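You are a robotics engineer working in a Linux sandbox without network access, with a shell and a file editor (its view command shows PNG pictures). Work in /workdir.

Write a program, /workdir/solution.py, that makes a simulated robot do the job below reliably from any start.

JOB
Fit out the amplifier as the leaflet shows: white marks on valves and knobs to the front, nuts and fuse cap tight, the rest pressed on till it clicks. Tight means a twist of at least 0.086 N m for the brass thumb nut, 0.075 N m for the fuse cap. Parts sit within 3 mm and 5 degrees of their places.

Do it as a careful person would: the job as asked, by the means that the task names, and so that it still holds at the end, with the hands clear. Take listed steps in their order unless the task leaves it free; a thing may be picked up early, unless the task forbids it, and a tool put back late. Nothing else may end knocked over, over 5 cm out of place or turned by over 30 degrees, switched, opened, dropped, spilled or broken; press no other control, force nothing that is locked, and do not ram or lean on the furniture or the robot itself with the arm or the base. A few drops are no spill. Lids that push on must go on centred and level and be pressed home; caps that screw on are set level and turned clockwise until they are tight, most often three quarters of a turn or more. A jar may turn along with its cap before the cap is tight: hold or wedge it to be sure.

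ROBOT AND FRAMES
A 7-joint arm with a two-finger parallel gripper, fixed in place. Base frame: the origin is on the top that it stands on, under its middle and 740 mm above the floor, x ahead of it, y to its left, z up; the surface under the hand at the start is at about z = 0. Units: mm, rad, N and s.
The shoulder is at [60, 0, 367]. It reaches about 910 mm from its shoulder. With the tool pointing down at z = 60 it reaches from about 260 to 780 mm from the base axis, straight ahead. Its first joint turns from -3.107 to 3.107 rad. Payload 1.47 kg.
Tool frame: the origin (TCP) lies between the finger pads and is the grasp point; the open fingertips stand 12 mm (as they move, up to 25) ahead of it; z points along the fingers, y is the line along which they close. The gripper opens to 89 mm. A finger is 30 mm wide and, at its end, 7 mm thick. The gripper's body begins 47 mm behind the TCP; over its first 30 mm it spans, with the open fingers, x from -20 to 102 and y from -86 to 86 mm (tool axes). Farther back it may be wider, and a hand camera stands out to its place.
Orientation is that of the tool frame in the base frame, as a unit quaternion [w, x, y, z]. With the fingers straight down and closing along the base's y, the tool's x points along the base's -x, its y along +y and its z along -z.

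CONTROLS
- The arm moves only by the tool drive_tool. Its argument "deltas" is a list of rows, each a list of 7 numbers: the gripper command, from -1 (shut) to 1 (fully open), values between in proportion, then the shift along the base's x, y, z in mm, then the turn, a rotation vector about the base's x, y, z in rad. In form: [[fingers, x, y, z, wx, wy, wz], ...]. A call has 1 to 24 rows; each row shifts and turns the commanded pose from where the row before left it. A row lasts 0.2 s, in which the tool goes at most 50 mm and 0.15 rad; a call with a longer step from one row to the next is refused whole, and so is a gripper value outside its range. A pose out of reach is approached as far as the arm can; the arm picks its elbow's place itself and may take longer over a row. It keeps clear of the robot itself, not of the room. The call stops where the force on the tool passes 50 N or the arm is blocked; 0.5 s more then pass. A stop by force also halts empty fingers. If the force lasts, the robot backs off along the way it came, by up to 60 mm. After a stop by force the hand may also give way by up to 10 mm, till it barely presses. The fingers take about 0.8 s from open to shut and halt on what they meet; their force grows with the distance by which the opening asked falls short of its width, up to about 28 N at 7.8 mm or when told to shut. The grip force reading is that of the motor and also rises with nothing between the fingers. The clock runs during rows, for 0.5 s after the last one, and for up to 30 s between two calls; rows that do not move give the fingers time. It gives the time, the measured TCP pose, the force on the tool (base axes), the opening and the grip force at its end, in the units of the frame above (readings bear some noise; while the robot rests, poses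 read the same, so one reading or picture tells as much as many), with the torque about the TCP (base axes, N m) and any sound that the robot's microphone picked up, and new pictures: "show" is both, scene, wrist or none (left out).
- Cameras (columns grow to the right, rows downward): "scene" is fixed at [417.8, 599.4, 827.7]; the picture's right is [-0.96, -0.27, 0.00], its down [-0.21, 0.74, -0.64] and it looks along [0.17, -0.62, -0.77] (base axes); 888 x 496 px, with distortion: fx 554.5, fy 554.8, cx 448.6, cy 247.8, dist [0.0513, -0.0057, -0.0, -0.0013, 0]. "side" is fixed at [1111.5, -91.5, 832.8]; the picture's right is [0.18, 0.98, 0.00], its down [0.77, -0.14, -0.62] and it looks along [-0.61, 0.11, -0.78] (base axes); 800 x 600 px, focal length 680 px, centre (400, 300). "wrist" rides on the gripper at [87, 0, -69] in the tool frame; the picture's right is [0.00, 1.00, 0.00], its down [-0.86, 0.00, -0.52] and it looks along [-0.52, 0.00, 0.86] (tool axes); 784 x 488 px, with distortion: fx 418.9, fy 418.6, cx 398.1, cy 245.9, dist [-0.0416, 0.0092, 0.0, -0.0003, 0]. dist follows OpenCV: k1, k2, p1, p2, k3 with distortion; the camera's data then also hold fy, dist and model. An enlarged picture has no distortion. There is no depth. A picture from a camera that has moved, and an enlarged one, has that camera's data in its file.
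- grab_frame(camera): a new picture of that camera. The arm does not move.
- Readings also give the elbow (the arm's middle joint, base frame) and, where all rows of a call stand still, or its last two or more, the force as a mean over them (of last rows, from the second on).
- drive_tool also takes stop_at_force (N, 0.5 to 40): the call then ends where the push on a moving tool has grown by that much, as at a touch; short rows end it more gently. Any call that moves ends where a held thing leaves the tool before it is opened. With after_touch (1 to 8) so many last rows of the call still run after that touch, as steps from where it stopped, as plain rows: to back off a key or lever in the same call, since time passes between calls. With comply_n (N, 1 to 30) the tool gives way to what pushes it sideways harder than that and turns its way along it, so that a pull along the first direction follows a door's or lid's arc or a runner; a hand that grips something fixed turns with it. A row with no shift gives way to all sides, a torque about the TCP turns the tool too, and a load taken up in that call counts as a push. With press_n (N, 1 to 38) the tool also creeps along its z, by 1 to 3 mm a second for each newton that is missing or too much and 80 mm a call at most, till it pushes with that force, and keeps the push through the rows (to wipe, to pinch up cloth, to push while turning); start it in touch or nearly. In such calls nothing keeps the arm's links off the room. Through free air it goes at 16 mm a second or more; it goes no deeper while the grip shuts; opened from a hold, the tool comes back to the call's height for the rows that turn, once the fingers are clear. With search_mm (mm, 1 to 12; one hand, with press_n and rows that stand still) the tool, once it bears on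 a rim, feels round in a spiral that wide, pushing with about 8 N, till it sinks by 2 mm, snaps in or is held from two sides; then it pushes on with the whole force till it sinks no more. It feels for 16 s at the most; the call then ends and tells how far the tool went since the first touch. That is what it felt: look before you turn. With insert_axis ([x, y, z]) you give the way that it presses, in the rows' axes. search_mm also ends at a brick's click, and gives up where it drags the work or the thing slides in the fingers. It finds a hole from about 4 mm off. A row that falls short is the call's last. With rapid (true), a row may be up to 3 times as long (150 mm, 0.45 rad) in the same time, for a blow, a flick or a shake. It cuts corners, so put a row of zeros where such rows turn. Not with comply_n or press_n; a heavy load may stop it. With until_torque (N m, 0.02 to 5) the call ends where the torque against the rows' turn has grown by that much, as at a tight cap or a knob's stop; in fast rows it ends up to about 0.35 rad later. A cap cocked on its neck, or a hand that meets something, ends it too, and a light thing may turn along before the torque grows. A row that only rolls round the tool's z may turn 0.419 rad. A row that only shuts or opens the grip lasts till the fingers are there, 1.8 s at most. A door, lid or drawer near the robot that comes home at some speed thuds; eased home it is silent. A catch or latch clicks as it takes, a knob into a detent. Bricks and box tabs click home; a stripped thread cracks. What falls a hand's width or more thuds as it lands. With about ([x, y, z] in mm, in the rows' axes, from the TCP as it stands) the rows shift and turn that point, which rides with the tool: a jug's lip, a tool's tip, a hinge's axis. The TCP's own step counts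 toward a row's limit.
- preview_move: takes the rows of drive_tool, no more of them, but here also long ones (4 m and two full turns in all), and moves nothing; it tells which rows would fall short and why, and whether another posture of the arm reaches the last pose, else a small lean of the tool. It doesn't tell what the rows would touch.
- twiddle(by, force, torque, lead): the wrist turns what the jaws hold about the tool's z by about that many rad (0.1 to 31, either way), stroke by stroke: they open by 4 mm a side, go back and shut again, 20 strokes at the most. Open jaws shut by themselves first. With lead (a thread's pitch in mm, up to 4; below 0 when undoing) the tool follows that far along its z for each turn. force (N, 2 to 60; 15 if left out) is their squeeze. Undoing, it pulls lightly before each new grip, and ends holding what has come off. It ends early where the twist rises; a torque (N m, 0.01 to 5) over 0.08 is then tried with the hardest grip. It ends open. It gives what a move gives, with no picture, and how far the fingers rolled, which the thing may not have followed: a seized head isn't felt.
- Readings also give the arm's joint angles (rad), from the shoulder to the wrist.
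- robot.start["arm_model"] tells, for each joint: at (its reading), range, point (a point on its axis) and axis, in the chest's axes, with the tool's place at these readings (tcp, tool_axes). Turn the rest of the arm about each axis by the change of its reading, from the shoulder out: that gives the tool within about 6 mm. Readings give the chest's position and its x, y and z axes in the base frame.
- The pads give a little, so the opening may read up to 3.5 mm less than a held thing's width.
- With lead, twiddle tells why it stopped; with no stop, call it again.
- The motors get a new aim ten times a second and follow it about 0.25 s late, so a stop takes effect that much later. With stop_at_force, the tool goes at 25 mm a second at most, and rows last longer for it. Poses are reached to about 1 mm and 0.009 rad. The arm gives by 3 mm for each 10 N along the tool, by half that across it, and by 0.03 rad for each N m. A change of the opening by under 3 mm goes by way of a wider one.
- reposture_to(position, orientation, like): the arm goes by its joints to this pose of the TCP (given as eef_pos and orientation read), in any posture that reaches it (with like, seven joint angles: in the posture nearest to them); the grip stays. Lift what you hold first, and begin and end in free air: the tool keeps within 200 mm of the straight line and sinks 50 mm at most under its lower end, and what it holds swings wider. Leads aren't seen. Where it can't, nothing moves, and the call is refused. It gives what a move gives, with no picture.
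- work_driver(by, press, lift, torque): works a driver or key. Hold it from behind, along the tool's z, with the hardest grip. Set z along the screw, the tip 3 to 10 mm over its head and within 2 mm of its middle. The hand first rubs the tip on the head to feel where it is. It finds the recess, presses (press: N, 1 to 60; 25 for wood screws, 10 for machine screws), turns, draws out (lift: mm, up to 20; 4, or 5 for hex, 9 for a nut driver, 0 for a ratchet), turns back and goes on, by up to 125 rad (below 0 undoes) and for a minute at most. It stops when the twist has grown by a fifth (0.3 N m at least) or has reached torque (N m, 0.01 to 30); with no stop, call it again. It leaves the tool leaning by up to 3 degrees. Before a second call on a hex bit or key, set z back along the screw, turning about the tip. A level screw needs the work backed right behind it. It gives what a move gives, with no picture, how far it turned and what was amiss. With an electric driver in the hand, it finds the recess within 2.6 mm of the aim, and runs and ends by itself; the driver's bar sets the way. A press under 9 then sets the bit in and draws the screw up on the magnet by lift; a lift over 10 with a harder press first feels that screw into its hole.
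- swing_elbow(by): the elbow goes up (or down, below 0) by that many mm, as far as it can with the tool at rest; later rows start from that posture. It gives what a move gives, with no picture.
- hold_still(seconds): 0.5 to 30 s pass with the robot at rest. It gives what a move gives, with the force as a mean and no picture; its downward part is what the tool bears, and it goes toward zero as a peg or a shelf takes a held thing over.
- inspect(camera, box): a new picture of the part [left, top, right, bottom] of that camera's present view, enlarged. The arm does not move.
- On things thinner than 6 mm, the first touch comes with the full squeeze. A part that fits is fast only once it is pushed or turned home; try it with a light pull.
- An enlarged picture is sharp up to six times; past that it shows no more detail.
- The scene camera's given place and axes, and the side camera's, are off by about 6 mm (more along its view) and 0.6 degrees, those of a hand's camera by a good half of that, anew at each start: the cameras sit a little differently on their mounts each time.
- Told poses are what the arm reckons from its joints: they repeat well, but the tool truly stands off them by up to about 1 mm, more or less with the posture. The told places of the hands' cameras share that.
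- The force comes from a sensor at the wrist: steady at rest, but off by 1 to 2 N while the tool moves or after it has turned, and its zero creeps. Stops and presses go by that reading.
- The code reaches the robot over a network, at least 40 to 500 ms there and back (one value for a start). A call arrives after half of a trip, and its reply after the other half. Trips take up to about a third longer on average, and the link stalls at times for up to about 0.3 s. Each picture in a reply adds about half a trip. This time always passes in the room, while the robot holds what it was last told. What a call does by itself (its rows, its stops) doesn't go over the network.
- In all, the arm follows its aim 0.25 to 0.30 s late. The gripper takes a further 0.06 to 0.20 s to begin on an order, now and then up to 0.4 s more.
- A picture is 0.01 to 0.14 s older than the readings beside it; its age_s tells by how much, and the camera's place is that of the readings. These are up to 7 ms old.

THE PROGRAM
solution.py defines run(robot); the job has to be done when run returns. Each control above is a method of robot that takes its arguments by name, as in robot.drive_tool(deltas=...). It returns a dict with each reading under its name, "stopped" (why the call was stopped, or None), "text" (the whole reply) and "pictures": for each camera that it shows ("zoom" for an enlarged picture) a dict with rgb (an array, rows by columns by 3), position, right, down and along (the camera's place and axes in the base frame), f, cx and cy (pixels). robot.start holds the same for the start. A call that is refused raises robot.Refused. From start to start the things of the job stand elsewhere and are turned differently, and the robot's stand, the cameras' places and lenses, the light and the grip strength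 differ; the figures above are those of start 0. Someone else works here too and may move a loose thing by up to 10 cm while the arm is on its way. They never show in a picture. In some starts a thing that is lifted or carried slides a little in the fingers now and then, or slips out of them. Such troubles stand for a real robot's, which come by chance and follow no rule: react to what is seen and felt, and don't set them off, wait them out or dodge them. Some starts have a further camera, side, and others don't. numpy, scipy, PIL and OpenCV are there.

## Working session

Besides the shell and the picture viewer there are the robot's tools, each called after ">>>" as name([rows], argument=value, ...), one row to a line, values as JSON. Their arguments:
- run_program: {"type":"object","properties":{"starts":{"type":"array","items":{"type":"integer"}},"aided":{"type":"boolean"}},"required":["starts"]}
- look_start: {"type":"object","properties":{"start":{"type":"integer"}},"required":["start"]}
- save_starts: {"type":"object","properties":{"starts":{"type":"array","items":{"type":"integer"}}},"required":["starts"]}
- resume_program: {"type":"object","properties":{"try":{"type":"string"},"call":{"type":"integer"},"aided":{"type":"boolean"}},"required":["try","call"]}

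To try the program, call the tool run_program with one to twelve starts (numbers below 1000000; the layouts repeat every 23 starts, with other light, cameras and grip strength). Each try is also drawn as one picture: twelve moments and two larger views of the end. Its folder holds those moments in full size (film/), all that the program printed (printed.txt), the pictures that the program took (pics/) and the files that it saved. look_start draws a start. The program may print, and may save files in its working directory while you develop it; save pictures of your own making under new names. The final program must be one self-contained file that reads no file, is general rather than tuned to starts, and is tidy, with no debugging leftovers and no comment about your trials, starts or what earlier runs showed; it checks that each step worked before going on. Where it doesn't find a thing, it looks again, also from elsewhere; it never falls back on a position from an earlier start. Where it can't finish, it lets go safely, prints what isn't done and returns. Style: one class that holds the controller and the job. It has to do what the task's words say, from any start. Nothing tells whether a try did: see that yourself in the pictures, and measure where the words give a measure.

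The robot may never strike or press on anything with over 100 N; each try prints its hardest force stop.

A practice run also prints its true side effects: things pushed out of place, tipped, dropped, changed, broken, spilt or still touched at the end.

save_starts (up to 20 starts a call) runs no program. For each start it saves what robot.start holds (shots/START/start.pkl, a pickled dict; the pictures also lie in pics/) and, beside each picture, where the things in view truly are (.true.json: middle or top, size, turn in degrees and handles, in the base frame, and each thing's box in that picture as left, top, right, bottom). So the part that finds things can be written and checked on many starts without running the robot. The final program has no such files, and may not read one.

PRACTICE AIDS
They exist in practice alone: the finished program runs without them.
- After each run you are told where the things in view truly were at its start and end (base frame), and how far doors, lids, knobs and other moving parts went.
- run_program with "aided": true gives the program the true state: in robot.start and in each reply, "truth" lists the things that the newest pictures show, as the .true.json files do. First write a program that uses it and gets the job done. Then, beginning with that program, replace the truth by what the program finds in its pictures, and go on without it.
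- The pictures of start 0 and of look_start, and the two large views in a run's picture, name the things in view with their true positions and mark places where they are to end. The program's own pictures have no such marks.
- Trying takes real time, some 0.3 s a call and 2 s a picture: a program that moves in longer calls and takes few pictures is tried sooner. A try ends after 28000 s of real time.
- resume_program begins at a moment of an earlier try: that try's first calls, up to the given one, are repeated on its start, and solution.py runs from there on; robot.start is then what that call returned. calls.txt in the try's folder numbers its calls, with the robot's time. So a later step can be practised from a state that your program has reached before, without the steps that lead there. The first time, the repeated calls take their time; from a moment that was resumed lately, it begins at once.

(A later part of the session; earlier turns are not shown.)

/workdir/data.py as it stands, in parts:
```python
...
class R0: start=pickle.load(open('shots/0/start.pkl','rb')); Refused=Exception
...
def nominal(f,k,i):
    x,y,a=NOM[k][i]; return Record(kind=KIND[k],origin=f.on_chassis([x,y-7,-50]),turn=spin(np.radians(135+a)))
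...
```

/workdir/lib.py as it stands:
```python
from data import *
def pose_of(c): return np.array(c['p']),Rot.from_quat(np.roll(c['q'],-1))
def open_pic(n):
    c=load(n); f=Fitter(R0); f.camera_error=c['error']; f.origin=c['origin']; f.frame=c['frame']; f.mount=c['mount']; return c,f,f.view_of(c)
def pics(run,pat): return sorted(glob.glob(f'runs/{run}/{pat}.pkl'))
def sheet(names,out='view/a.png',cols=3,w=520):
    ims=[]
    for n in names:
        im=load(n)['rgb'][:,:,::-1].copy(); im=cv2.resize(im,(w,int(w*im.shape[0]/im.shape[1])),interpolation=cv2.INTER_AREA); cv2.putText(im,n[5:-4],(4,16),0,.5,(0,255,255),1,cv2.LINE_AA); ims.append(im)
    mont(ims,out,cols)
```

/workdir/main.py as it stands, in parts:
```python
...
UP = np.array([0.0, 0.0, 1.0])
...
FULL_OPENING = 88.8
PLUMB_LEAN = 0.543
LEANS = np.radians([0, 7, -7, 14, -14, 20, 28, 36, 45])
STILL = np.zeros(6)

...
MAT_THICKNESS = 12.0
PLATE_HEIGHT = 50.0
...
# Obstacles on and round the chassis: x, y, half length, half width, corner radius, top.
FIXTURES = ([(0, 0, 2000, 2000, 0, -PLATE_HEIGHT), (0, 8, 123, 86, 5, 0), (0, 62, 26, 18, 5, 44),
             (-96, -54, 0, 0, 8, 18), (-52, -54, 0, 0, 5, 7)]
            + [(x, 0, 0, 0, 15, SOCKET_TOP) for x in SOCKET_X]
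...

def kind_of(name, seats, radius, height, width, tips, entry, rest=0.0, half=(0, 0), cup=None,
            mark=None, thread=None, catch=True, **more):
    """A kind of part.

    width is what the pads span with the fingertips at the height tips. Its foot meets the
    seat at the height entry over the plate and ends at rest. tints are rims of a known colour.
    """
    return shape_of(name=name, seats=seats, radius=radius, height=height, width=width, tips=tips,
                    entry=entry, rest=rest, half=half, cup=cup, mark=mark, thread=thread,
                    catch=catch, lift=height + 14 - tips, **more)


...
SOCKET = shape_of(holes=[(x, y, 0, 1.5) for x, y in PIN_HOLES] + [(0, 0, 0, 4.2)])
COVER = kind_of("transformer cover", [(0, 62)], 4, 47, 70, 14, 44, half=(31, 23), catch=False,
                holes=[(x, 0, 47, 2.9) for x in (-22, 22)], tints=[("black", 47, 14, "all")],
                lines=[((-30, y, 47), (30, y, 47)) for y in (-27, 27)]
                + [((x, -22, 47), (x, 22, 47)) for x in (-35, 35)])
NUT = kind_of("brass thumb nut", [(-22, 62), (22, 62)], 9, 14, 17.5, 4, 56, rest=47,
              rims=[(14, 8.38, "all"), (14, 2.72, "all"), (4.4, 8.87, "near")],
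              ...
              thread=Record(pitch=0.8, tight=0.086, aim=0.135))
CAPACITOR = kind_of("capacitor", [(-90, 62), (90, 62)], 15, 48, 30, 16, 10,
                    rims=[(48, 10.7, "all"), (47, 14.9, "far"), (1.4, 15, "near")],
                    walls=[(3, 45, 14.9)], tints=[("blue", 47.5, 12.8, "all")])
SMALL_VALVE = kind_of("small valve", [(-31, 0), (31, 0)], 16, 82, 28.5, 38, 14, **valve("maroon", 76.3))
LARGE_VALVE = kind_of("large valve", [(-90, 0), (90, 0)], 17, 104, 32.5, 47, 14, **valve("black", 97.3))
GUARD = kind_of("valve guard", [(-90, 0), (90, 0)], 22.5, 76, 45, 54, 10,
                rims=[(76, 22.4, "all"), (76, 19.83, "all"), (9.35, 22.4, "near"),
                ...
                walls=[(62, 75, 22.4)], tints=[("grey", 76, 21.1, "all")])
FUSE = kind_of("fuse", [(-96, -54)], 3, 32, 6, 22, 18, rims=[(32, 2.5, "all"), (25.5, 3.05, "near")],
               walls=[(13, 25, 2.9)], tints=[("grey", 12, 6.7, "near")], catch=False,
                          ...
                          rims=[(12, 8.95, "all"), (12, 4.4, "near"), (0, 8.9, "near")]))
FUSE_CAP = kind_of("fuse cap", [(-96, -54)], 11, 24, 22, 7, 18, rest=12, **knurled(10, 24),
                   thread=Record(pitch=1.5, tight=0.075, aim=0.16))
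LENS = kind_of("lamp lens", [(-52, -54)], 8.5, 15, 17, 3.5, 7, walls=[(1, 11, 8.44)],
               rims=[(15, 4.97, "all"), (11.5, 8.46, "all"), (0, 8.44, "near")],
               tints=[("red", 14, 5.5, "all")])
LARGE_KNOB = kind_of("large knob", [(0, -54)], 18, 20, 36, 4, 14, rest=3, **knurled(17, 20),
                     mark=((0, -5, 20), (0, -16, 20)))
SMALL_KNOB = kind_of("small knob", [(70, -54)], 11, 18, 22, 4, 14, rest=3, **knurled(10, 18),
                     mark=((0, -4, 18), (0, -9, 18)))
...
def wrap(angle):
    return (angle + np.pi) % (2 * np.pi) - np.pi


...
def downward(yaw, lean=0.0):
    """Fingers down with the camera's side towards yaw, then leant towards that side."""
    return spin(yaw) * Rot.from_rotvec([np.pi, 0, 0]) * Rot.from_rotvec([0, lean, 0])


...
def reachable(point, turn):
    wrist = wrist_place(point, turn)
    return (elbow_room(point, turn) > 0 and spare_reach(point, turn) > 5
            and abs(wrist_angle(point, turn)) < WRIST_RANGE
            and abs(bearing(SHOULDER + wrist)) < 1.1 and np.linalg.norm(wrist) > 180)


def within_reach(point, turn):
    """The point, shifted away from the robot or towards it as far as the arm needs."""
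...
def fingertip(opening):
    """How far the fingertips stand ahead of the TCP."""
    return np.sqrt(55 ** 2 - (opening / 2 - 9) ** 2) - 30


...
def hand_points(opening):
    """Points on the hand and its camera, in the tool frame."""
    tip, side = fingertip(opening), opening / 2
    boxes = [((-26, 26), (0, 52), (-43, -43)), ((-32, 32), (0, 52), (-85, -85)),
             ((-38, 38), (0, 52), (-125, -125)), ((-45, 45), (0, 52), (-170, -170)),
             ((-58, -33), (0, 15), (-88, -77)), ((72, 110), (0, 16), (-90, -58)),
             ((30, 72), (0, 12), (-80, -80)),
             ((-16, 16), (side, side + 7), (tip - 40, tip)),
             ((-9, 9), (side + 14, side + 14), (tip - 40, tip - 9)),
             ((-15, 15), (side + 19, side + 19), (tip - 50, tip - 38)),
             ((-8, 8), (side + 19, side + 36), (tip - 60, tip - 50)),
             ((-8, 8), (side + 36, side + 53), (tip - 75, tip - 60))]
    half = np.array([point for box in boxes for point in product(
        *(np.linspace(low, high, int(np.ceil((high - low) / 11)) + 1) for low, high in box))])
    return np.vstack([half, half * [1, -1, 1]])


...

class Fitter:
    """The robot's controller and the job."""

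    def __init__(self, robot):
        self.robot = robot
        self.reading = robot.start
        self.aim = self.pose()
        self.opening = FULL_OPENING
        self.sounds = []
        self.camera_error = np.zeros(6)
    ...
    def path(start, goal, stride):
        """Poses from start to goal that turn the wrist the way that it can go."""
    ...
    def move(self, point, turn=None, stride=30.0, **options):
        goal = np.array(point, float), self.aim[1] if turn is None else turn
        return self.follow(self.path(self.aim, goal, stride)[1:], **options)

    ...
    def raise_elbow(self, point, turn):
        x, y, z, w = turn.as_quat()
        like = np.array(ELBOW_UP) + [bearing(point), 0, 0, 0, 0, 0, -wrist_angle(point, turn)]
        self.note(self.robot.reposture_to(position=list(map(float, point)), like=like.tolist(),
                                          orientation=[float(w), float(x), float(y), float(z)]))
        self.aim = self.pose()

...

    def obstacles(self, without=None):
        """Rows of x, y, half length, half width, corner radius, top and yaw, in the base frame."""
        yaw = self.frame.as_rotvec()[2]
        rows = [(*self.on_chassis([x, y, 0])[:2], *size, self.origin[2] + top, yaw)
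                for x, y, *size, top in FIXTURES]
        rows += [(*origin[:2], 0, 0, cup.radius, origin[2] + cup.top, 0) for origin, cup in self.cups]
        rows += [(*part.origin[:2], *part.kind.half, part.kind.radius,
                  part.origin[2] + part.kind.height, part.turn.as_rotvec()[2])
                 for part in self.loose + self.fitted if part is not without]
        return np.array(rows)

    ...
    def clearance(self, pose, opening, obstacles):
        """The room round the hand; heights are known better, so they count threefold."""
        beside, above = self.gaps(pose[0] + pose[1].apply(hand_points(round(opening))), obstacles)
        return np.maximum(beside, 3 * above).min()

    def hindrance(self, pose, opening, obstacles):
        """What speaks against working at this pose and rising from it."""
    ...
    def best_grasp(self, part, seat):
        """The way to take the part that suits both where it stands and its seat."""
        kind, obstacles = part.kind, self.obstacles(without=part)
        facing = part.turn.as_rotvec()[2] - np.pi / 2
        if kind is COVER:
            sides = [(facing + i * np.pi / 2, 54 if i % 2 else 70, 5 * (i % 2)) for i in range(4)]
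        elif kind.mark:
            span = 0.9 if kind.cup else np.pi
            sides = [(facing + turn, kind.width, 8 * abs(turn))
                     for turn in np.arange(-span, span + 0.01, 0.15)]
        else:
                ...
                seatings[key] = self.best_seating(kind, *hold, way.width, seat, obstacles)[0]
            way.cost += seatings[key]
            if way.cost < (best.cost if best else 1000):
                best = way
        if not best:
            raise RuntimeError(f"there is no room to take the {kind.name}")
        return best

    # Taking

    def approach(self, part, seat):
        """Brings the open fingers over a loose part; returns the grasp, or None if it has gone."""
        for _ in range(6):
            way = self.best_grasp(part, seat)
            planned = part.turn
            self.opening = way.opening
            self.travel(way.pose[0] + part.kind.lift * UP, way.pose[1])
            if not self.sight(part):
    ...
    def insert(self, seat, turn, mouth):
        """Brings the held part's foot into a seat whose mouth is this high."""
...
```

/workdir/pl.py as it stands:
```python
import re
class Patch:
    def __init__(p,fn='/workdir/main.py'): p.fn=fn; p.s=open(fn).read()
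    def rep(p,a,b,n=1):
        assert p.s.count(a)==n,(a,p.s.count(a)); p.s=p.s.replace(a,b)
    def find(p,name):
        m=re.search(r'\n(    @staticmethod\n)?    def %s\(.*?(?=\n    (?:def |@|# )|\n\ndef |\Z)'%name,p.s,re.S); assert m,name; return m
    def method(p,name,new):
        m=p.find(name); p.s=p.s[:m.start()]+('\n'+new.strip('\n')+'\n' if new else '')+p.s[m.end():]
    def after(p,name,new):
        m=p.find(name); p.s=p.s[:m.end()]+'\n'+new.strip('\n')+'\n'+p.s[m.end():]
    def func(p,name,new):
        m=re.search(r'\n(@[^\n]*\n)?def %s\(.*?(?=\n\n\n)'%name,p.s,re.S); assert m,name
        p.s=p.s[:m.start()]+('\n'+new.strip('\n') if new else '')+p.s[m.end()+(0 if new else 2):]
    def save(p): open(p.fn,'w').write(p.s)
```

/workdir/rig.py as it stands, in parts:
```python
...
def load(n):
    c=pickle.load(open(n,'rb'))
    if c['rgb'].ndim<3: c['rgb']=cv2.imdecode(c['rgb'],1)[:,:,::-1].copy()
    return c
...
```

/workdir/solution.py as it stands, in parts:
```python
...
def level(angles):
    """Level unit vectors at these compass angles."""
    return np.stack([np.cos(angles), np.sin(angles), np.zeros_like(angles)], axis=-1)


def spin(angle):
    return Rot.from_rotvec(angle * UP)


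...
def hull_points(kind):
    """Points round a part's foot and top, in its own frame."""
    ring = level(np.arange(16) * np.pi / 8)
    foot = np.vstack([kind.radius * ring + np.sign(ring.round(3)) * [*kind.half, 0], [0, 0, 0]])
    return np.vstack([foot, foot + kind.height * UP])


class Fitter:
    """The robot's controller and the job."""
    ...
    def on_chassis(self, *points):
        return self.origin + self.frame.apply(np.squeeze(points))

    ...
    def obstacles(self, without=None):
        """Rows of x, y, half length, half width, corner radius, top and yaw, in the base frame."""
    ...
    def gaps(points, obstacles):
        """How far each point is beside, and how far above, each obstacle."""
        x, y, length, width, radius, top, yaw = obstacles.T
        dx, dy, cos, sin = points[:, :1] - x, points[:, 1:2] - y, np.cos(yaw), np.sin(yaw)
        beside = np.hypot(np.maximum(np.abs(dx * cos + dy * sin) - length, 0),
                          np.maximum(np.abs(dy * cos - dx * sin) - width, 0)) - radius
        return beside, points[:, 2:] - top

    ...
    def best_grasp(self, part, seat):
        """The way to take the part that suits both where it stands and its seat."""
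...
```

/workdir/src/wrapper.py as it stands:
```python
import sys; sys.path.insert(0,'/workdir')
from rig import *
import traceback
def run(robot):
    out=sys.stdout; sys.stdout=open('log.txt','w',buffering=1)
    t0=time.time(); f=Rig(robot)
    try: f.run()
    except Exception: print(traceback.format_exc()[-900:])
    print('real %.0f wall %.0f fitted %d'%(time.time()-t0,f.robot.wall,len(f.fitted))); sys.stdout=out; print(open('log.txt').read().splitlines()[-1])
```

```bash
cd /workdir && cp src/wrapper.py solution.py && cat t27.py && cat > t33.py <<'E'
from lib import *
import sys
def world(step):
    f=Fitter(R0); f.origin=np.array([500.4,-15.2,62.]); f.frame=spin(np.radians(135))
    order=[('cov',0),('nut',0),('nut',1),('cap',0),('cap',1),('sv',0),('sv',1),('lv',0),('lv',1),('gu',0),('gu',1),('fu',0),('fc',0),('le',0),('lk',0),('sk',0)]
    for j,(k,i) in enumerate(order):
        p=nominal(f,k,i); p.mark_seen=True; seat=f.on_chassis([*p.kind.seats[i],p.kind.rest])
        if j<step:
            f.fitted.append(Record(kind=p.kind,origin=seat,turn=f.frame))
            if p.kind.cup: f.cups.append((p.origin,p.kind.cup))
        else: f.loose.append(p)
        if j==step: target,goal=p,seat
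    return f,target,goal,order[step]
def moved(f,part,rng):
    ob=f.obstacles(without=part)[1:]
    while True:
        o=part.origin+rng.uniform(30,100)*level(np.float64(rng.uniform(0,7))); l=f.frame.inv().apply(o-f.origin)
        turn=spin(rng.uniform(-.6,.6))*part.turn
        if abs(l[0])>385-part.kind.radius or abs(l[1]+7)>135-part.kind.radius: continue
        b,a=f.gaps(o+turn.apply(hull_points(part.kind)[:17]),ob)
        if b.min()>6: part.origin,part.turn=o,turn; return l
if __name__=='__main__':
    rng=np.random.default_rng(0)
    for step in [0,1,2,3,4,9,10,12,13,14,15]:
        bad=[]
        for n in range(12):
            f,p,seat,k=world(step); l=moved(f,p,rng)
            try: f.best_grasp(p,seat)
            except RuntimeError: bad.append(l[:2].round().astype(int).tolist())
        print(k,len(bad),bad,flush=True)
E
time python3 t33.py
```

```text
from lib import *
c,f,v=open_pic(pics('019_start7','*scan')[0])
f.loose=[nominal(f,k,i) for k in NOM for i in range(len(NOM[k]))]
for kind in LEAFLET:
    for x,y in kind.seats:
        seat=f.on_chassis([x,y,kind.rest]); part=min([p for p in f.loose if p.kind is kind],key=lambda p:np.linalg.norm(p.origin-seat))
        t=time.time(); w=f.best_grasp(part,seat); print(kind.name,'yaw %.0f lean %.0f cost %.0f'%(np.degrees(w.yaw),np.degrees(w.lean),w.cost),'%.1fs'%(time.time()-t), kind.thread and np.degrees(f.stroke_range(kind,seat)))
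        f.loose=[p for p in f.loose if p is not part]; f.cups+=[(part.origin,kind.cup)] if kind.cup else []; f.fitted.append(Record(kind=kind,origin=seat,turn=f.frame))
('cov', 0) 3 [[-238, 55], [-210, 44], [-214, 42]]
('nut', 0) 2 [[-332, 29], [-294, 19]]
('nut', 1) 1 [[-347, 31]]
('cap', 0) 2 [[248, 41], [236, 33]]
('cap', 1) 0 []
('gu', 0) 0 []
('gu', 1) 0 []
('fc', 0) 0 []
('le', 0) 0 []
('lk', 0) 1 [[162, -59]]
('sk', 0) 0 []
real	0m33.959s
user	0m25.734s
sys	0m8.301s
```

```bash
cd /workdir && cat > solution.py <<'E'
import sys; sys.path.insert(0,'/workdir')
from rig import *
def run(robot):
    f=Fitter(robot); f.origin=np.array([500.4,-15.2,62.]); f.frame=spin(np.radians(135))
    f.move(within_reach(np.r_[f.aim[0][:2],350],f.aim[1])); f.raise_elbow(np.array([480.,0,260]),downward(0.3))
    pickle.dump(robot.start['arm_model'],open('arm.pkl','wb'))
    rng=np.random.default_rng(0); out=[]
    while len(out)<400:
        p=f.on_chassis([rng.uniform(-380,380),rng.uniform(-160,170),rng.uniform(-30,20)]); yaw=rng.uniform(-np.pi,np.pi); lean=np.radians(rng.choice([-35,-28,-20,30,45,55,62,70]))
        turn=downward(yaw,lean)
        if not(reachable(p,turn) and reachable(p+100*UP,turn)): continue
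        route=f.path(f.aim,(p+100*UP,turn),30); idx=np.unique(np.linspace(0,len(route)-1,20).round().astype(int)); poses=[route[i] for i in idx]+[(p,turn)]
        rows=[[1.,*map(float,b[0]-a[0]),*map(float,(b[1]*a[1].inv()).as_rotvec())] for a,b in zip(poses,poses[1:])]
        r=robot.preview_move(deltas=rows); out.append((p,yaw,lean,len(rows),{k:v for k,v in r.items() if k!='pictures'}))
    pickle.dump(out,open('prev.pkl','wb'))
E
```

```text
(no output)
```

>>> run_program(starts=[0])

```text
start 0: the program ran to its end; ended at 68 s after 402 calls; force stops 0; side effects: none; picture: runs/026_start0/film.png
truly, at the start (base frame, mm): transformer cover middle [583.0, -216.0, 36.0], turned 138.0 degrees; long fuse middle [711.0, -74.0, 28.0], turned 135.0 degrees; brass thumb nut middle [640.0, -279.0, 19.0], turned 135.0 degrees; blue can capacitor middle [297.0, 64.0, 36.0], turned 135.0 degrees; small valve middle [636.0, -148.0, 53.0], turned 170.0 degrees; large valve middle [687.0, -199.0, 64.0], turned 114.0 degrees; valve guard middle [750.0, -255.0, 50.0], turned 135.0 degrees; brass thumb nut middle [679.0, -318.0, 19.0], turned 135.0 degrees; blue can capacitor middle [244.0, 117.0, 36.0], turned 135.0 degrees; small valve middle [368.0, 120.0, 53.0], turned 85.0 degrees; large valve middle [317.0, 171.0, 64.0], turned 165.0 degrees; valve guard middle [262.0, 233.0, 50.0], turned 135.0 degrees; fuse cap middle [757.0, -120.0, 24.0], turned 135.0 degrees; red lamp lens middle [803.0, -166.0, 20.0], turned 135.0 degrees; large volume knob middle [435.0, 202.0, 22.0], turned 175.0 degrees; small input knob middle [382.0, 255.0, 21.0], turned 110.0 degrees
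truly, at the end (base frame, mm): transformer cover middle [583.0, -216.0, 36.0], turned 138.0 degrees; long fuse middle [711.0, -74.0, 28.0], turned 135.0 degrees; brass thumb nut middle [640.0, -279.0, 19.0], turned 135.0 degrees; blue can capacitor middle [297.0, 64.0, 36.0], turned 135.0 degrees; small valve middle [636.0, -148.0, 53.0], turned 170.0 degrees; large valve middle [687.0, -199.0, 64.0], turned 114.0 degrees; valve guard middle [750.0, -255.0, 50.0], turned 135.0 degrees; brass thumb nut middle [679.0, -318.0, 19.0], turned 135.0 degrees; blue can capacitor middle [244.0, 117.0, 36.0], turned 135.0 degrees; small valve middle [368.0, 120.0, 53.0], turned 85.0 degrees; large valve middle [317.0, 171.0, 64.0], turned 165.0 degrees; valve guard middle [262.0, 233.0, 50.0], turned 135.0 degrees; fuse cap middle [757.0, -120.0, 24.0], turned 135.0 degrees; red lamp lens middle [803.0, -166.0, 20.0], turned 135.0 degrees; large volume knob middle [435.0, 202.0, 22.0], turned 175.0 degrees; small input knob middle [382.0, 255.0, 21.0], turned 110.0 degrees
```

```bash
cd /workdir && cat > t34.py <<'E'
from lib import *
import re,collections
out=pickle.load(open('runs/026_start0/prev.pkl','rb'))
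C=collections.Counter(re.sub(r'[-\d.]+','#',o[4]['text'])[:330] for o in out)
for k,v in C.most_common(6): print(v,k.replace('\n',' | '))
print(out[0][4].keys())
print(pickle.load(open('runs/026_start0/arm.pkl','rb')))
E
python3 t34.py
```

```text
395 every row is in reach
3 would fall short: row # (row #: the arm would meet the robot's body; short by # mm and # rad; another posture of the arm reaches the last pose)
2 would fall short: row # (row #: the arm would meet the robot's body; short by # mm and # rad; no clear posture reaches the last pose from here; it does with the tool turned by [#, #, #] rad about the base axes)
dict_keys(['stopped', 'text', 'every row is in reach'])
{'at': [-0.86708, -0.39148, 0.20106, 2.52549, 0.09093, 1.00252, 2.4103], 'range': [[-3.05433, 3.05433], [-2.02458, 2.05949], [-3.05433, 3.05433], [-0.05236, 3.15905], [-3.05433, 3.05433], [-1.65806, 3.10669], [-3.05433, 3.05433]], 'point': [[60.0, 0.0, 0.0], [60.0, 0.0, 0.0], [-12.3, 85.2, 270.9], [26.4, 55.8, 290.5], [277.2, -159.1, 171.1], [277.2, -159.1, 171.1], [333.8, -209.8, 74.1]], 'axis': [[0.0, 0.0, 1.0], [0.7624, 0.6471, 0.0], [-0.2469, 0.2909, 0.9243], [0.6276, 0.7748, -0.0762], [0.6281, -0.5618, -0.5384], [0.6668, 0.7452, 0.0003], [0.0001, 0.0004, -1.0]], 'slides': [False, False, False, False, False, False, False], 'tcp': [333.9, -209.7, -75.7], 'tool_axes': [[-1.0, -0.0014, -0.0001], [-0.0014, 1.0, 0.0004], [0.0001, 0.0004, -1.0]]}
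```

```bash
cd /workdir && cat > p2.py <<'E'
from pl import *
p=Patch()
p.rep("LEANS = np.radians([0, 7, -7, 14, -14, 20, 28, 36, 45])","LEANS = np.radians([0, 7, -7, 14, -14, 20, 28, 36, 45])\nWIDE_LEANS = np.radians(np.arange(-37.5, 76, 7.5))")
p.rep("FIXTURES = ([(0, 0, 2000, 2000, 0, -PLATE_HEIGHT), (0, 8, 123, 86, 5, 0), (0, 62, 26, 18, 5, 44),\n             (-96, -54, 0, 0, 8, 18), (-52, -54, 0, 0, 5, 7)]",
"FIXTURES = ([(0, 0, 2000, 2000, 0, -PLATE_HEIGHT - MAT_THICKNESS), (0, -7, 388, 138, 0, -PLATE_HEIGHT),\n             (0, 8, 123, 86, 5, 0), (0, 62, 26, 18, 5, 44), (-96, -54, 0, 0, 8, 18), (-52, -54, 0, 0, 5, 7)]")
p.rep("((-45, 45), (0, 52), (-170, -170)),","((-45, 45), (0, 52), (-170, -170)),\n             ((-55, 55), (0, 55), (-230, -230)),")
p.rep("def kind_of(name, seats, radius, height, width, tips, entry,","def kind_of(name, seats, radius, height, width, span, tips, entry,")
p.rep("entry=entry, rest=rest,","span=span, entry=entry, rest=rest,")
p.rep("4, 47, 70, 14, 44,","4, 47, 70, (2, 45), 14, 44,")
p.rep("9, 14, 17.5, 4, 56,","9, 14, 17.5, (5, 14), 4, 56,")
p.rep("15, 48, 30, 16, 10,","15, 48, 30, (2, 47), 16, 10,")
p.rep("16, 82, 28.5, 38, 14,","16, 82, 28.5, (36, 68), 38, 14,")
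p.rep("17, 104, 32.5, 47, 14,","17, 104, 32.5, (36, 88), 47, 14,")
p.rep("22.5, 76, 45, 54, 10,","22.5, 76, 45, (62, 76), 54, 10,")
p.rep("3, 32, 6, 22, 18,","3, 32, 6, (0, 32), 22, 18,")
p.rep("11, 24, 22, 7, 18,","11, 24, 22, (1, 23), 7, 18,")
p.rep("8.5, 15, 17, 3.5, 7,","8.5, 15, 17, (0, 11.5), 3.5, 7,")
p.rep("18, 20, 36, 4, 14,","18, 20, 36, (1, 19), 4, 14,")
p.rep("11, 18, 22, 4, 14,","11, 18, 22, (1, 17), 4, 14,")
p.rep('''class Fitter:
''','''def middle_of(part):
    return part.origin + part.turn.apply(UP) * part.kind.height / 2


def upright(part):
    return part.turn.apply(UP)[2] > 0.99


def bulk(part):
    """A part as a row of obstacles."""
    kind, axis = part.kind, part.turn.apply(UP)
    half, along = kind.half, part.turn.apply([1, 0, 0])
    if abs(axis[2]) < 0.99:
        half, along = max(kind.half) + np.array([np.hypot(*axis[:2]) * kind.height / 2, 0]), axis
    top = part.origin[2] + part.turn.apply(hull_points(kind))[:, 2].max()
    return (*middle_of(part)[:2], *half, kind.radius, top, np.arctan2(along[1], along[0]))


def sides_of(part):
    """The yaws and widths with which level fingers can close on a part, however it lies."""
    if part.kind is COVER:
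        return [(np.arctan2(x, -y) + turn, width) for (x, y, z), width
                in zip(part.turn.as_matrix().T, (70, 54)) for turn in (0, np.pi) if abs(z) < 0.25]
    x, y, z = part.turn.apply(UP)
    turns = np.arange(0, 6.28, np.pi / 12 if abs(z) > 0.99 else np.pi)
    return [(np.arctan2(y, x) + turn, part.kind.width) for turn in turns]


def holds(kind, width, tilt):
    """Costs and offsets at which the pads hold a part that has this tilt in the tool frame."""
    axis, tip = tilt.apply(UP), fingertip(width) * UP
    grid = np.array(list(product(np.arange(kind.span[0] - 14, kind.span[1] + 14, 3), range(-24, 25))))
    offsets = tip - grid @ [axis, np.cross(axis, [0, 1, 0])]
    heights = np.arange(*kind.span, 0.5)
    x, _, z = (offsets[:, None] + np.outer(heights, axis) - tip).T
    inside = np.minimum(15 - np.abs(x), np.minimum(-z, z + 25))
    covered, depth = (inside > 0).sum(axis=0), inside.max(axis=0)
    centre = heights @ (inside > 0) / np.maximum(covered, 1)
    cost = 40 / np.maximum(depth, 0.1) + 300 / (covered + 1) + 0.3 * np.abs(centre - kind.height / 2)
    sound = (covered > 6) & (offsets[:, 2] + tilt.apply(hull_points(kind))[:, 2].min() > -37)
    return cost[sound], offsets[sound]


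class Fitter:
''')
p.rep('''        rows += [(*origin[:2], 0, 0, cup.radius, origin[2] + cup.top, 0) for origin, cup in self.cups]
        rows += [(*part.origin[:2], *part.kind.half, part.kind.radius,
                  part.origin[2] + part.kind.height, part.turn.as_rotvec()[2])
                 for part in self.loose + self.fitted if part is not without]
        return np.array(rows)''','''        rows += [(*origin[:2], 0, 0, cup.radius, origin[2] + cup.top, 0) for origin, cup in self.cups]
        return np.array(rows + [bulk(part) for part in self.loose + self.fitted
                                if not any(part is other for other in without)])''')
p.rep("def obstacles(self, without=None):","def obstacles(self, *without):")
p.rep("self.obstacles(without=part)","self.obstacles(part)")
p.rep('''    # Taking
''','''    def free_spots(self, obstacles):
        """Places on the mat that have the most room, each with what speaks against it."""
        spots = self.on_chassis(*product(range(-350, 351, 14), range(-110, 97, 14), [-PLATE_HEIGHT]))
        spots = spots[np.abs(np.linalg.norm(spots[:, :2], axis=1) - 530) < 220]
        beside, above = self.gaps(spots, obstacles)
        room = np.where(above < -1, beside + 0.3 * above, 80).min(axis=1)
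        for _ in range(6):
            yield 0.5 * (80 - room.max()), spots[room.argmax()]
            room[np.linalg.norm(spots - spots[room.argmax()], axis=1) < 45] = -100

    def empty_cups(self, kind, obstacles):
        return [(0, origin) for origin, cup in self.cups if cup == kind.cup
                and self.gaps(origin[None], obstacles[obstacles[:, 5] > origin[2] + cup.top + 1])[0].min() > 3]

    def best_setting(self, kind, way, obstacles):
        """Where to set down a part that is taken in this way: the cost, its origin and its turn."""
        spots = self.free_spots(obstacles) if way.lying or not kind.cup else self.empty_cups(kind, obstacles)
        best = np.inf, None, None
        for (cost, spot), yaw in product(spots, np.arange(0, 6.28, np.pi / 12)):
            facing = downward(yaw, way.last_lean)
            turn = facing * way.tilt
            hull = turn.apply(hull_points(kind))
            origin = spot - np.r_[turn.apply(UP)[:2] * kind.height / 2, hull[:, 2].min()]
            pose = origin + way.drop * UP - facing.apply(way.offset), facing
            if cost < best[0]:
                cost += self.hindrance(pose, way.opening, obstacles)
            if cost < best[0] and not (kind.cup and not way.lying):
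                beside, above = self.gaps(origin + hull, obstacles)
                cost += 1000 * (beside[above < -1].min() < 8)
            if cost < best[0] and way.lying:
                top = np.arctan2(*turn.apply(UP)[1::-1])
                cost += min(self.hindrance((spot + 28 * UP, downward(*stance)), way.opening, obstacles)
                            for stance in ((top, 1.05), (top + np.pi, -0.52))) / 4
            best = min(best, (cost, origin, turn), key=lambda option: option[0])
        return best

    def ways_to_lift(self, part, obstacles):
        """Ways to take a part, however it lies, so that it can be set down upright or lying."""
        kind = part.kind
        lowest = part.turn.apply(hull_points(kind))[:, 2].min()
        for (yaw, width), lean, pitch in product(sides_of(part), WIDE_LEANS, (0, np.pi / 2, -np.pi / 2)):
            turn = downward(yaw, lean)
            tilt = turn.inv() * part.turn
            x, _, z = tilt.apply(UP)
            last_lean = wrap(pitch - np.arctan2(x, -z))
            if not WIDE_LEANS[0] - 0.01 < last_lean < WIDE_LEANS[-1] + 0.01:
                continue
            costs, offsets = holds(kind, width, tilt)
            tips = [[x, 0, fingertip(width)] for x in (-16, 16)]
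            first, last = (np.min([facing.apply(tip - offsets)[:, 2] for tip in tips], axis=0)
                           for facing in (turn, downward(0, last_lean)))
            last -= (downward(0, last_lean) * tilt).apply(hull_points(kind))[:, 2].min()
            cup = kind.cup.top if kind.cup and not pitch else 0
            drops = np.maximum(0, cup + 1.5 - last)
            costs += 6 * drops + 30 * (abs(lean) + abs(last_lean)) + 400 * bool(pitch)
            sound = np.flatnonzero((first > lowest + 1) & (drops < (cup - 4 if cup else 12)))
            for i in sound[costs[sound].argsort()][:40:2]:
                yield Record(pose=(part.origin - turn.apply(offsets[i]), turn), offset=offsets[i],
                             tilt=tilt, width=width, opening=min(FULL_OPENING, max(width, 2 * kind.radius) + 10),
                             last_lean=last_lean, lying=bool(pitch), drop=drops[i], cost=costs[i])

    def best_move(self, part, *without):
        """The best way to bring a part to a free place, or None."""
        obstacles = self.obstacles(part, *without)
        best, settings = None, {}
        for way in sorted(self.ways_to_lift(part, obstacles), key=lambda way: way.cost):
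            bound = best.cost if best else 1000
            if way.cost > bound:
                break
            way.cost += self.hindrance(way.pose, way.opening, obstacles)
            if way.cost > bound or self.clearance(way.pose, way.width, obstacles) < 2:
                continue
            key = round(way.last_lean, 2), way.lying, way.width
            if settings.get(key, 0) + way.cost < bound:
                settings[key], way.origin, way.turn = self.best_setting(part.kind, way, obstacles)
                way.cost += settings[key]
                best = way if way.cost < bound else best
        return best

    # Taking
''')
p.save()
E
python3 p2.py && cat > t35.py <<'E'
from t33 import *
def show(f,w): return w and 'cost %.0f lean %.0f>%.0f %s drop %.0f to %s'%(w.cost,np.degrees(np.arcsin(-w.pose[1].apply([1,0,0])[2])),np.degrees(w.last_lean),'LYING' if w.lying else '',w.drop,f.frame.inv().apply(w.origin-f.origin).round())
if __name__=='__main__':
    rng=np.random.default_rng(0)
    for step in [0,1,2,3,4,14]:
        for n in range(24):
            f,p,seat,k=world(step); f.cups=[(q.origin,q.kind.cup) for q in f.loose if q.kind.cup]+f.cups; l=moved(f,p,rng)
            try: f.best_grasp(p,seat); continue
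            except RuntimeError: pass
            t=time.time(); w=f.best_move(p); print(k,l[:2].round(),show(f,w),'%.0fs'%(time.time()-t),flush=True)
E
time python3 t35.py
```

```text
Traceback (most recent call last):
  File "/workdir/t35.py", line 7, in <module>
    f,p,seat,k=world(step); f.cups=[(q.origin,q.kind.cup) for q in f.loose if q.kind.cup]+f.cups; l=moved(f,p,rng)
                                                                                                    ~~~~~^^^^^^^^^
  File "/workdir/t33.py", line 15, in moved
    ob=f.obstacles(without=part)[1:]
       ~~~~~~~~~~~^^^^^^^^^^^^^^
TypeError: Fitter.obstacles() got an unexpected keyword argument 'without'

real	0m0.401s
user	0m0.511s
sys	0m0.060s
```

```bash
cd /workdir && sed -i 's/ob=f.obstacles(without=part)\[1:\]/ob=f.obstacles(part)[2:]/' t33.py && time python3 t35.py
```

```text
('cov', 0) [-238.   55.] cost 60 lean 7>7  drop 0 to [ 354. -106.  -43.] 1s
('cov', 0) [-177.   50.] None 1s
('nut', 1) [-293.   18.] None 4s
('nut', 1) [-368.   33.] cost 94 lean -7>-7  drop 0 to [ 349. -109.  -48.] 1s
('cap', 1) [302.  -2.] cost 61 lean 8>7  drop 0 to [ 347. -115.  -46.] 4s
('cap', 1) [310.  35.] None 5s
('cap', 1) [249.  40.] None 6s
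('cap', 1) [218.  25.] None 7s
('cap', 1) [236.  30.] None 6s
real	1m4.224s
user	1m1.519s
sys	0m2.682s
```

```bash
cd /workdir && sed -i 's/last_lean = wrap(pitch - np.arctan2(x, -z))/last_lean = wrap(pitch + np.arctan2(x, -z))/' main.py && cat > t36.py <<'E'
from t35 import *
rng=np.random.default_rng(int(sys.argv[1]))
for step in [0,1,2,3,4,14]:
    for n in range(30):
        f,p,seat,k=world(step); f.cups=[(q.origin,q.kind.cup) for q in f.loose if q.kind.cup]+f.cups; l=moved(f,p,rng)
        try: f.best_grasp(p,seat); continue
        except RuntimeError: pass
        w=f.best_move(p); s=show(f,w)
        if not w:
            s=''
            for o in sorted([q for q in f.loose if q is not p],key=lambda q:np.linalg.norm(q.origin-p.origin))[:3]:
                s+=' | %s %.0f: '%(SHORT[o.kind.name],np.linalg.norm(o.origin-p.origin))+(str(show(f,f.best_move(o))) if f.best_move(p,o) else 'useless')
        print(k,l[:2].round(),s,flush=True)
E
(python3 t36.py 1 > /tmp/a1 & python3 t36.py 2 > /tmp/a2; wait); cat /tmp/a1 /tmp/a2 | cut -c1-200
```

```text
('cov', 0) [-178.   53.]  | sv 56: cost 39 lean -22>22  drop 0 to [-190.   -2.  -50.] | lv 101: useless | nut 113: useless
('cov', 0) [-173.   55.] cost 82 lean -22>22  drop 0 to [ 350. -110.  -50.]
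('cov', 0) [-184.   55.] cost 92 lean -30>30  drop 0 to [ 350. -110.  -50.]
('cov', 0) [-186.   53.] cost 51 lean -0>0  drop 0 to [ 350. -110.  -50.]
('nut', 0) [-311.   15.]  | gu 40: cost 42 lean -7>7  drop 0 to [ 350. -110.  -50.] | lv 52: cost 10 lean -0>0  drop 0 to [-262.   -2.  -50.] | nut 78: useless
('nut', 0) [-301.   25.] cost 92 lean -8>7  drop 0 to [ 350. -110.  -50.]
('nut', 1) [-367.   33.] cost 90 lean -7>7  drop 0 to [ 350. -110.  -50.]
('nut', 1) [-295.   23.] cost 120 lean 15>-15  drop 0 to [ 350. -110.  -50.]
('cap', 0) [227.  34.]  | lv 50: cost 12 lean -0>0  drop 0 to [262.  -2. -50.] | sv 52: cost 13 lean -0>0  drop 0 to [190.  -2. -50.] | cap 72: useless
('cap', 0) [234.  28.]  | lv 41: cost 12 lean -0>0  drop 0 to [262.  -2. -50.] | sv 53: cost 13 lean -0>0  drop 0 to [190.  -2. -50.] | cap 73: useless
('cap', 0) [228.  17.]  | lv 39: cost 13 lean -0>0  drop 0 to [262.  -2. -50.] | sv 42: cost 14 lean -0>0  drop 0 to [190.  -2. -50.] | cap 85: useless
('cap', 1) [221.  24.]  | sv 41: cost 15 lean -0>0  drop 0 to [190.  -2. -50.] | lv 49: cost 11 lean -0>0  drop 0 to [262.  -2. -50.] | gu 128: useless
('cap', 1) [237.  30.]  | lv 40: cost 13 lean -0>0  drop 0 to [262.  -2. -50.] | sv 57: cost 12 lean -0>0  drop 0 to [190.  -2. -50.] | gu 114: useless
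('cap', 1) [283.  33.]  | lv 40: cost 13 lean -0>0  drop 0 to [262.  -2. -50.] | gu 74: useless | sv 99: useless
('cap', 1) [230.  35.] cost 107 lean -45>45  drop 0 to [ 350. -110.  -50.]
('cap', 1) [302.  20.]  | lv 46: cost 12 lean -0>0  drop 0 to [262.  -2. -50.] | gu 51: cost 31 lean -0>0  drop 0 to [350. -82. -50.] | sv 114: useless
('cap', 1) [326.  37.] cost 54 lean -0>0  drop 0 to [ 350. -110.  -50.]
('cov', 0) [-172.  120.] cost 47 lean -0>0  drop 0 to [ 350. -110.  -50.]
('cov', 0) [-175.  118.] cost 55 lean -0>0  drop 0 to [ 350. -110.  -50.]
('nut', 0) [-293.   10.]  | lv 34: cost 10 lean -0>0  drop 0 to [-262.   -2.  -50.] | gu 54: cost 42 lean -7>7  drop 0 to [ 350. -110.  -50.] | nut 91: useless
('nut', 0) [-300.   18.] cost 125 lean -15>15  drop 0 to [ 350. -110.  -50.]
('nut', 0) [-298.   10.]  | lv 38: cost 10 lean -0>0  drop 0 to [-262.   -2.  -50.] | gu 50: cost 42 lean -7>7  drop 0 to [ 350. -110.  -50.] | nut 89: useless
('nut', 1) [-314.   16.]  | gu 39: cost 41 lean -7>7  drop 0 to [-336.   86.  -50.] | lv 55: cost 10 lean -0>0  drop 0 to [-262.   -2.  -50.] | le 123: useless
('nut', 1) [-372.   24.]  | gu 41: cost 42 lean -7>7  drop 0 to [-322.   86.  -50.] | lv 113: useless | le 141: useless
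('nut', 1) [-370.   26.]  | gu 41: cost 42 lean -7>7  drop 0 to [-322.   86.  -50.] | lv 112: useless | le 142: useless
('cap', 0) [231.  33.] cost 776 lean 38>52 LYING drop 0 to [367. -93. -35.]
('cap', 0) [222.  22.]  | sv 40: cost 14 lean -0>0  drop 0 to [190.  -2. -50.] | lv 47: cost 11 lean -0>0  drop 0 to [262.  -2. -50.] | cap 85: useless
('cap', 0) [214.  32.]  | sv 41: cost 16 lean -0>0  drop 0 to [190.  -2. -50.] | lv 58: cost 10 lean -0>0  drop 0 to [262.  -2. -50.] | cap 83: useless
('cap', 0) [230.  34.] cost 775 lean 38>52 LYING drop 0 to [367. -93. -35.]
('cap', 0) [230.  26.]  | lv 42: cost 12 lean -0>0  drop 0 to [262.  -2. -50.] | sv 49: cost 13 lean -0>0  drop 0 to [190.  -2. -50.] | cap 76: useless
('cap', 1) [221.  31.]  | sv 45: cost 14 lean -0>0  drop 0 to [190.  -2. -50.] | lv 53: cost 11 lean -0>0  drop 0 to [262.  -2. -50.] | gu 130: useless
('cap', 1) [229.  27.]  | lv 44: cost 12 lean -0>0  drop 0 to [262.  -2. -50.] | sv 49: cost 13 lean -0>0  drop 0 to [190.  -2. -50.] | gu 121: useless
('cap', 1) [240.  34.]  | lv 42: cost 13 lean -0>0  drop 0 to [262.  -2. -50.] | sv 62: cost 12 lean -0>0  drop 0 to [190.  -2. -50.] | gu 113: useless
('lk', 0) [156. -46.] cost 46 lean -0>0  drop 0 to [-336.   86.  -50.]
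```

```bash
cd /workdir && python3 -c "
from lib import *
N='020_start6/085_sv_near 020_start6/086_sv_near 020_start6/095_lv_near 020_start6/096_lv_near 020_start6/097_lv_near 020_start6/049_cap_near 020_start6/050_cap_near 020_start6/104_gu_near 020_start6/105_gu_near 020_start6/123_fc_near 020_start6/124_fc_near 020_start6/134_sk_near 020_start6/135_sk_near 020_start6/040_nut_near 020_start9/031_nut_near 020_start9/092_fu_near'.split()
sheet(['runs/%s.pkl'%n for n in N],cols=4,w=480)"
```

```text
(no output)
```

View /workdir/view/a.png

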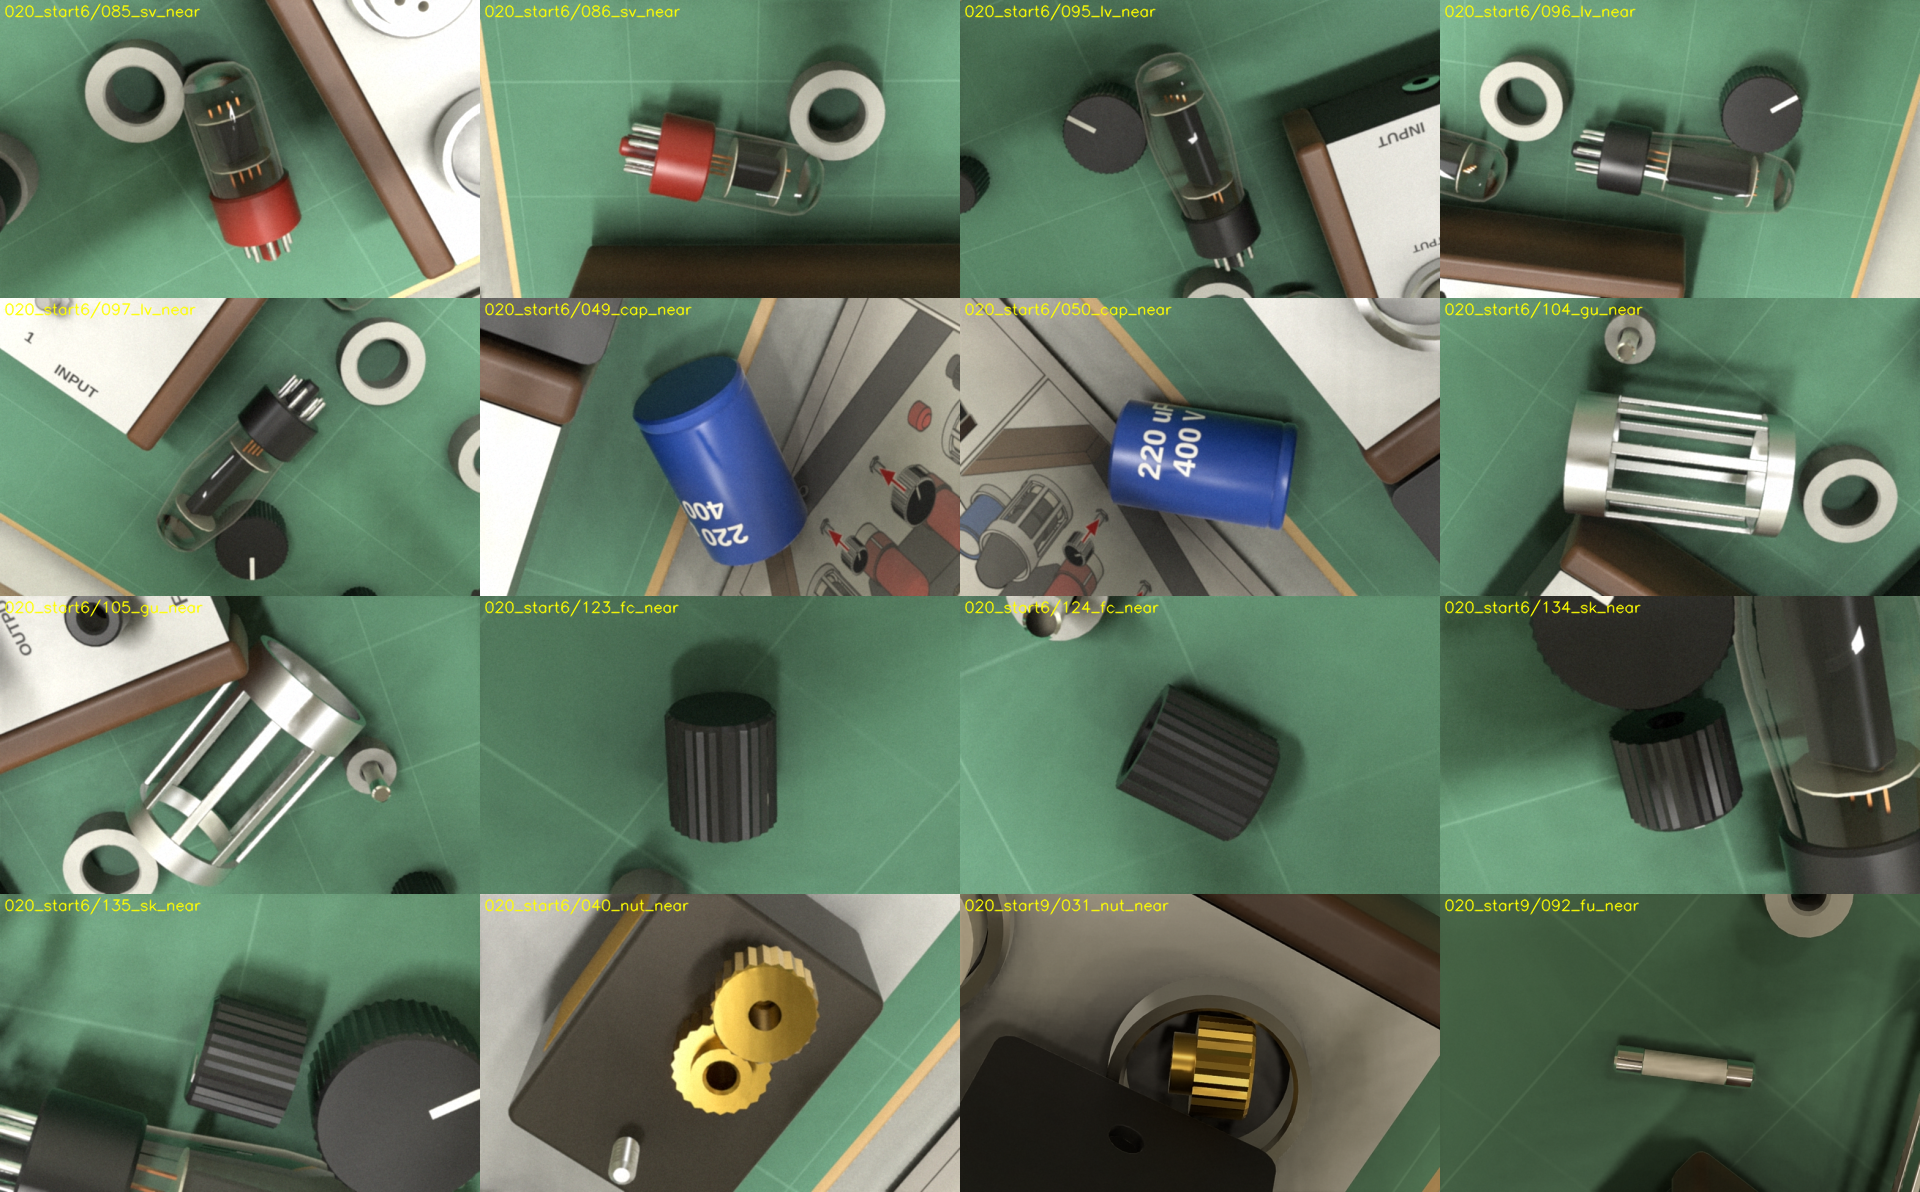

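```bash
cd /workdir && cat > p2.py <<'E'
from pl import *
p=Patch()
p.rep('''            for i in sound[costs[sound].argsort()][:40:2]:
''','''            sound = sound[costs[sound].argsort()]
            cells = np.round(turn.apply(offsets[sound]) / [9, 9, 3])
            for i in sound[np.unique(cells, axis=0, return_index=True)[1]]:
''')
p.save()
E
python3 p2.py; time (python3 t36.py 1 > /tmp/a1 & python3 t36.py 2 > /tmp/a2; wait); cat /tmp/a1 /tmp/a2 | cut -c1-150
```

```text
('cov', 0) [-178.   53.] cost 138 lean -15>15  drop 0 to [ 350. -110.  -50.]
('cov', 0) [-173.   55.] cost 67 lean -7>7  drop 0 to [ 350. -110.  -50.]
('cov', 0) [-184.   55.] cost 60 lean -0>0  drop 0 to [ 350. -110.  -50.]
('cov', 0) [-186.   53.] cost 50 lean -0>0  drop 0 to [ 350. -110.  -50.]
('nut', 0) [-311.   15.]  | gu 40: cost 42 lean -7>7  drop 0 to [ 350. -110.  -50.] | lv 52: cost 10 lean -0>0  drop 0 to [-262.   -2.  -50.] | nut 78
('nut', 0) [-301.   25.] cost 117 lean 15>-15  drop 0 to [ 350. -110.  -50.]
('nut', 1) [-367.   33.] cost 96 lean -7>7  drop 0 to [ 350. -110.  -50.]
('nut', 1) [-295.   23.] cost 117 lean 15>-15  drop 0 to [ 350. -110.  -50.]
('cap', 0) [227.  34.] cost 58 lean -0>0  drop 0 to [ 350. -110.  -50.]
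('cap', 0) [234.  28.] cost 74 lean -0>0  drop 0 to [ 350. -110.  -50.]
('cap', 0) [228.  17.]  | lv 39: cost 13 lean -0>0  drop 0 to [262.  -2. -50.] | sv 42: cost 14 lean -0>0  drop 0 to [190.  -2. -50.] | cap 85: useles
('cap', 1) [221.  24.] cost 89 lean -0>0  drop 0 to [ 350. -110.  -50.]
('cap', 1) [237.  30.] cost 63 lean -0>0  drop 0 to [ 350. -110.  -50.]
('cap', 1) [283.  33.] cost 55 lean -0>0  drop 0 to [ 350. -110.  -50.]
('cap', 1) [230.  35.] cost 55 lean -0>0  drop 0 to [ 350. -110.  -50.]
('cap', 1) [302.  20.] cost 69 lean -0>0  drop 0 to [ 350. -110.  -50.]
('cap', 1) [326.  37.] cost 38 lean -0>0  drop 0 to [ 350. -110.  -50.]
('cov', 0) [-172.  120.] cost 41 lean -0>0  drop 0 to [ 350. -110.  -50.]
('cov', 0) [-175.  118.] cost 41 lean -0>0  drop 0 to [ 350. -110.  -50.]
('nut', 0) [-293.   10.]  | lv 34: cost 10 lean -0>0  drop 0 to [-262.   -2.  -50.] | gu 54: cost 42 lean -7>7  drop 0 to [ 350. -110.  -50.] | nut 91
('nut', 0) [-300.   18.] cost 144 lean 15>-15  drop 0 to [ 350. -110.  -50.]
('nut', 0) [-298.   10.]  | lv 38: cost 10 lean -0>0  drop 0 to [-262.   -2.  -50.] | gu 50: cost 42 lean -7>7  drop 0 to [ 350. -110.  -50.] | nut 89
('nut', 1) [-314.   16.]  | gu 39: cost 41 lean -7>7  drop 0 to [-336.   86.  -50.] | lv 55: cost 10 lean -0>0  drop 0 to [-262.   -2.  -50.] | le 123
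('nut', 1) [-372.   24.]  | gu 41: cost 42 lean -7>7  drop 0 to [-322.   86.  -50.] | lv 113: useless | le 141: useless
('nut', 1) [-370.   26.]  | gu 41: cost 42 lean -7>7  drop 0 to [-322.   86.  -50.] | lv 112: useless | le 142: useless
('cap', 0) [231.  33.] cost 58 lean -0>0  drop 0 to [ 350. -110.  -50.]
('cap', 0) [222.  22.]  | sv 40: cost 14 lean -0>0  drop 0 to [190.  -2. -50.] | lv 47: cost 12 lean -0>0  drop 0 to [262.  -2. -50.] | cap 85: useles
('cap', 0) [214.  32.] cost 59 lean -0>0  drop 0 to [ 350. -110.  -50.]
('cap', 0) [230.  34.] cost 58 lean -0>0  drop 0 to [ 350. -110.  -50.]
('cap', 0) [230.  26.] cost 83 lean -0>0  drop 0 to [ 350. -110.  -50.]
('cap', 1) [221.  31.] cost 59 lean -0>0  drop 0 to [ 350. -110.  -50.]
('cap', 1) [229.  27.] cost 76 lean -0>0  drop 0 to [ 350. -110.  -50.]
('cap', 1) [240.  34.] cost 49 lean -0>0  drop 0 to [ 350. -110.  -50.]
('lk', 0) [156. -46.] cost 47 lean 8>-7  drop 0 to [-336.   86.  -50.]
real	3m44.460s
user	6m35.468s
sys	0m12.468s
```

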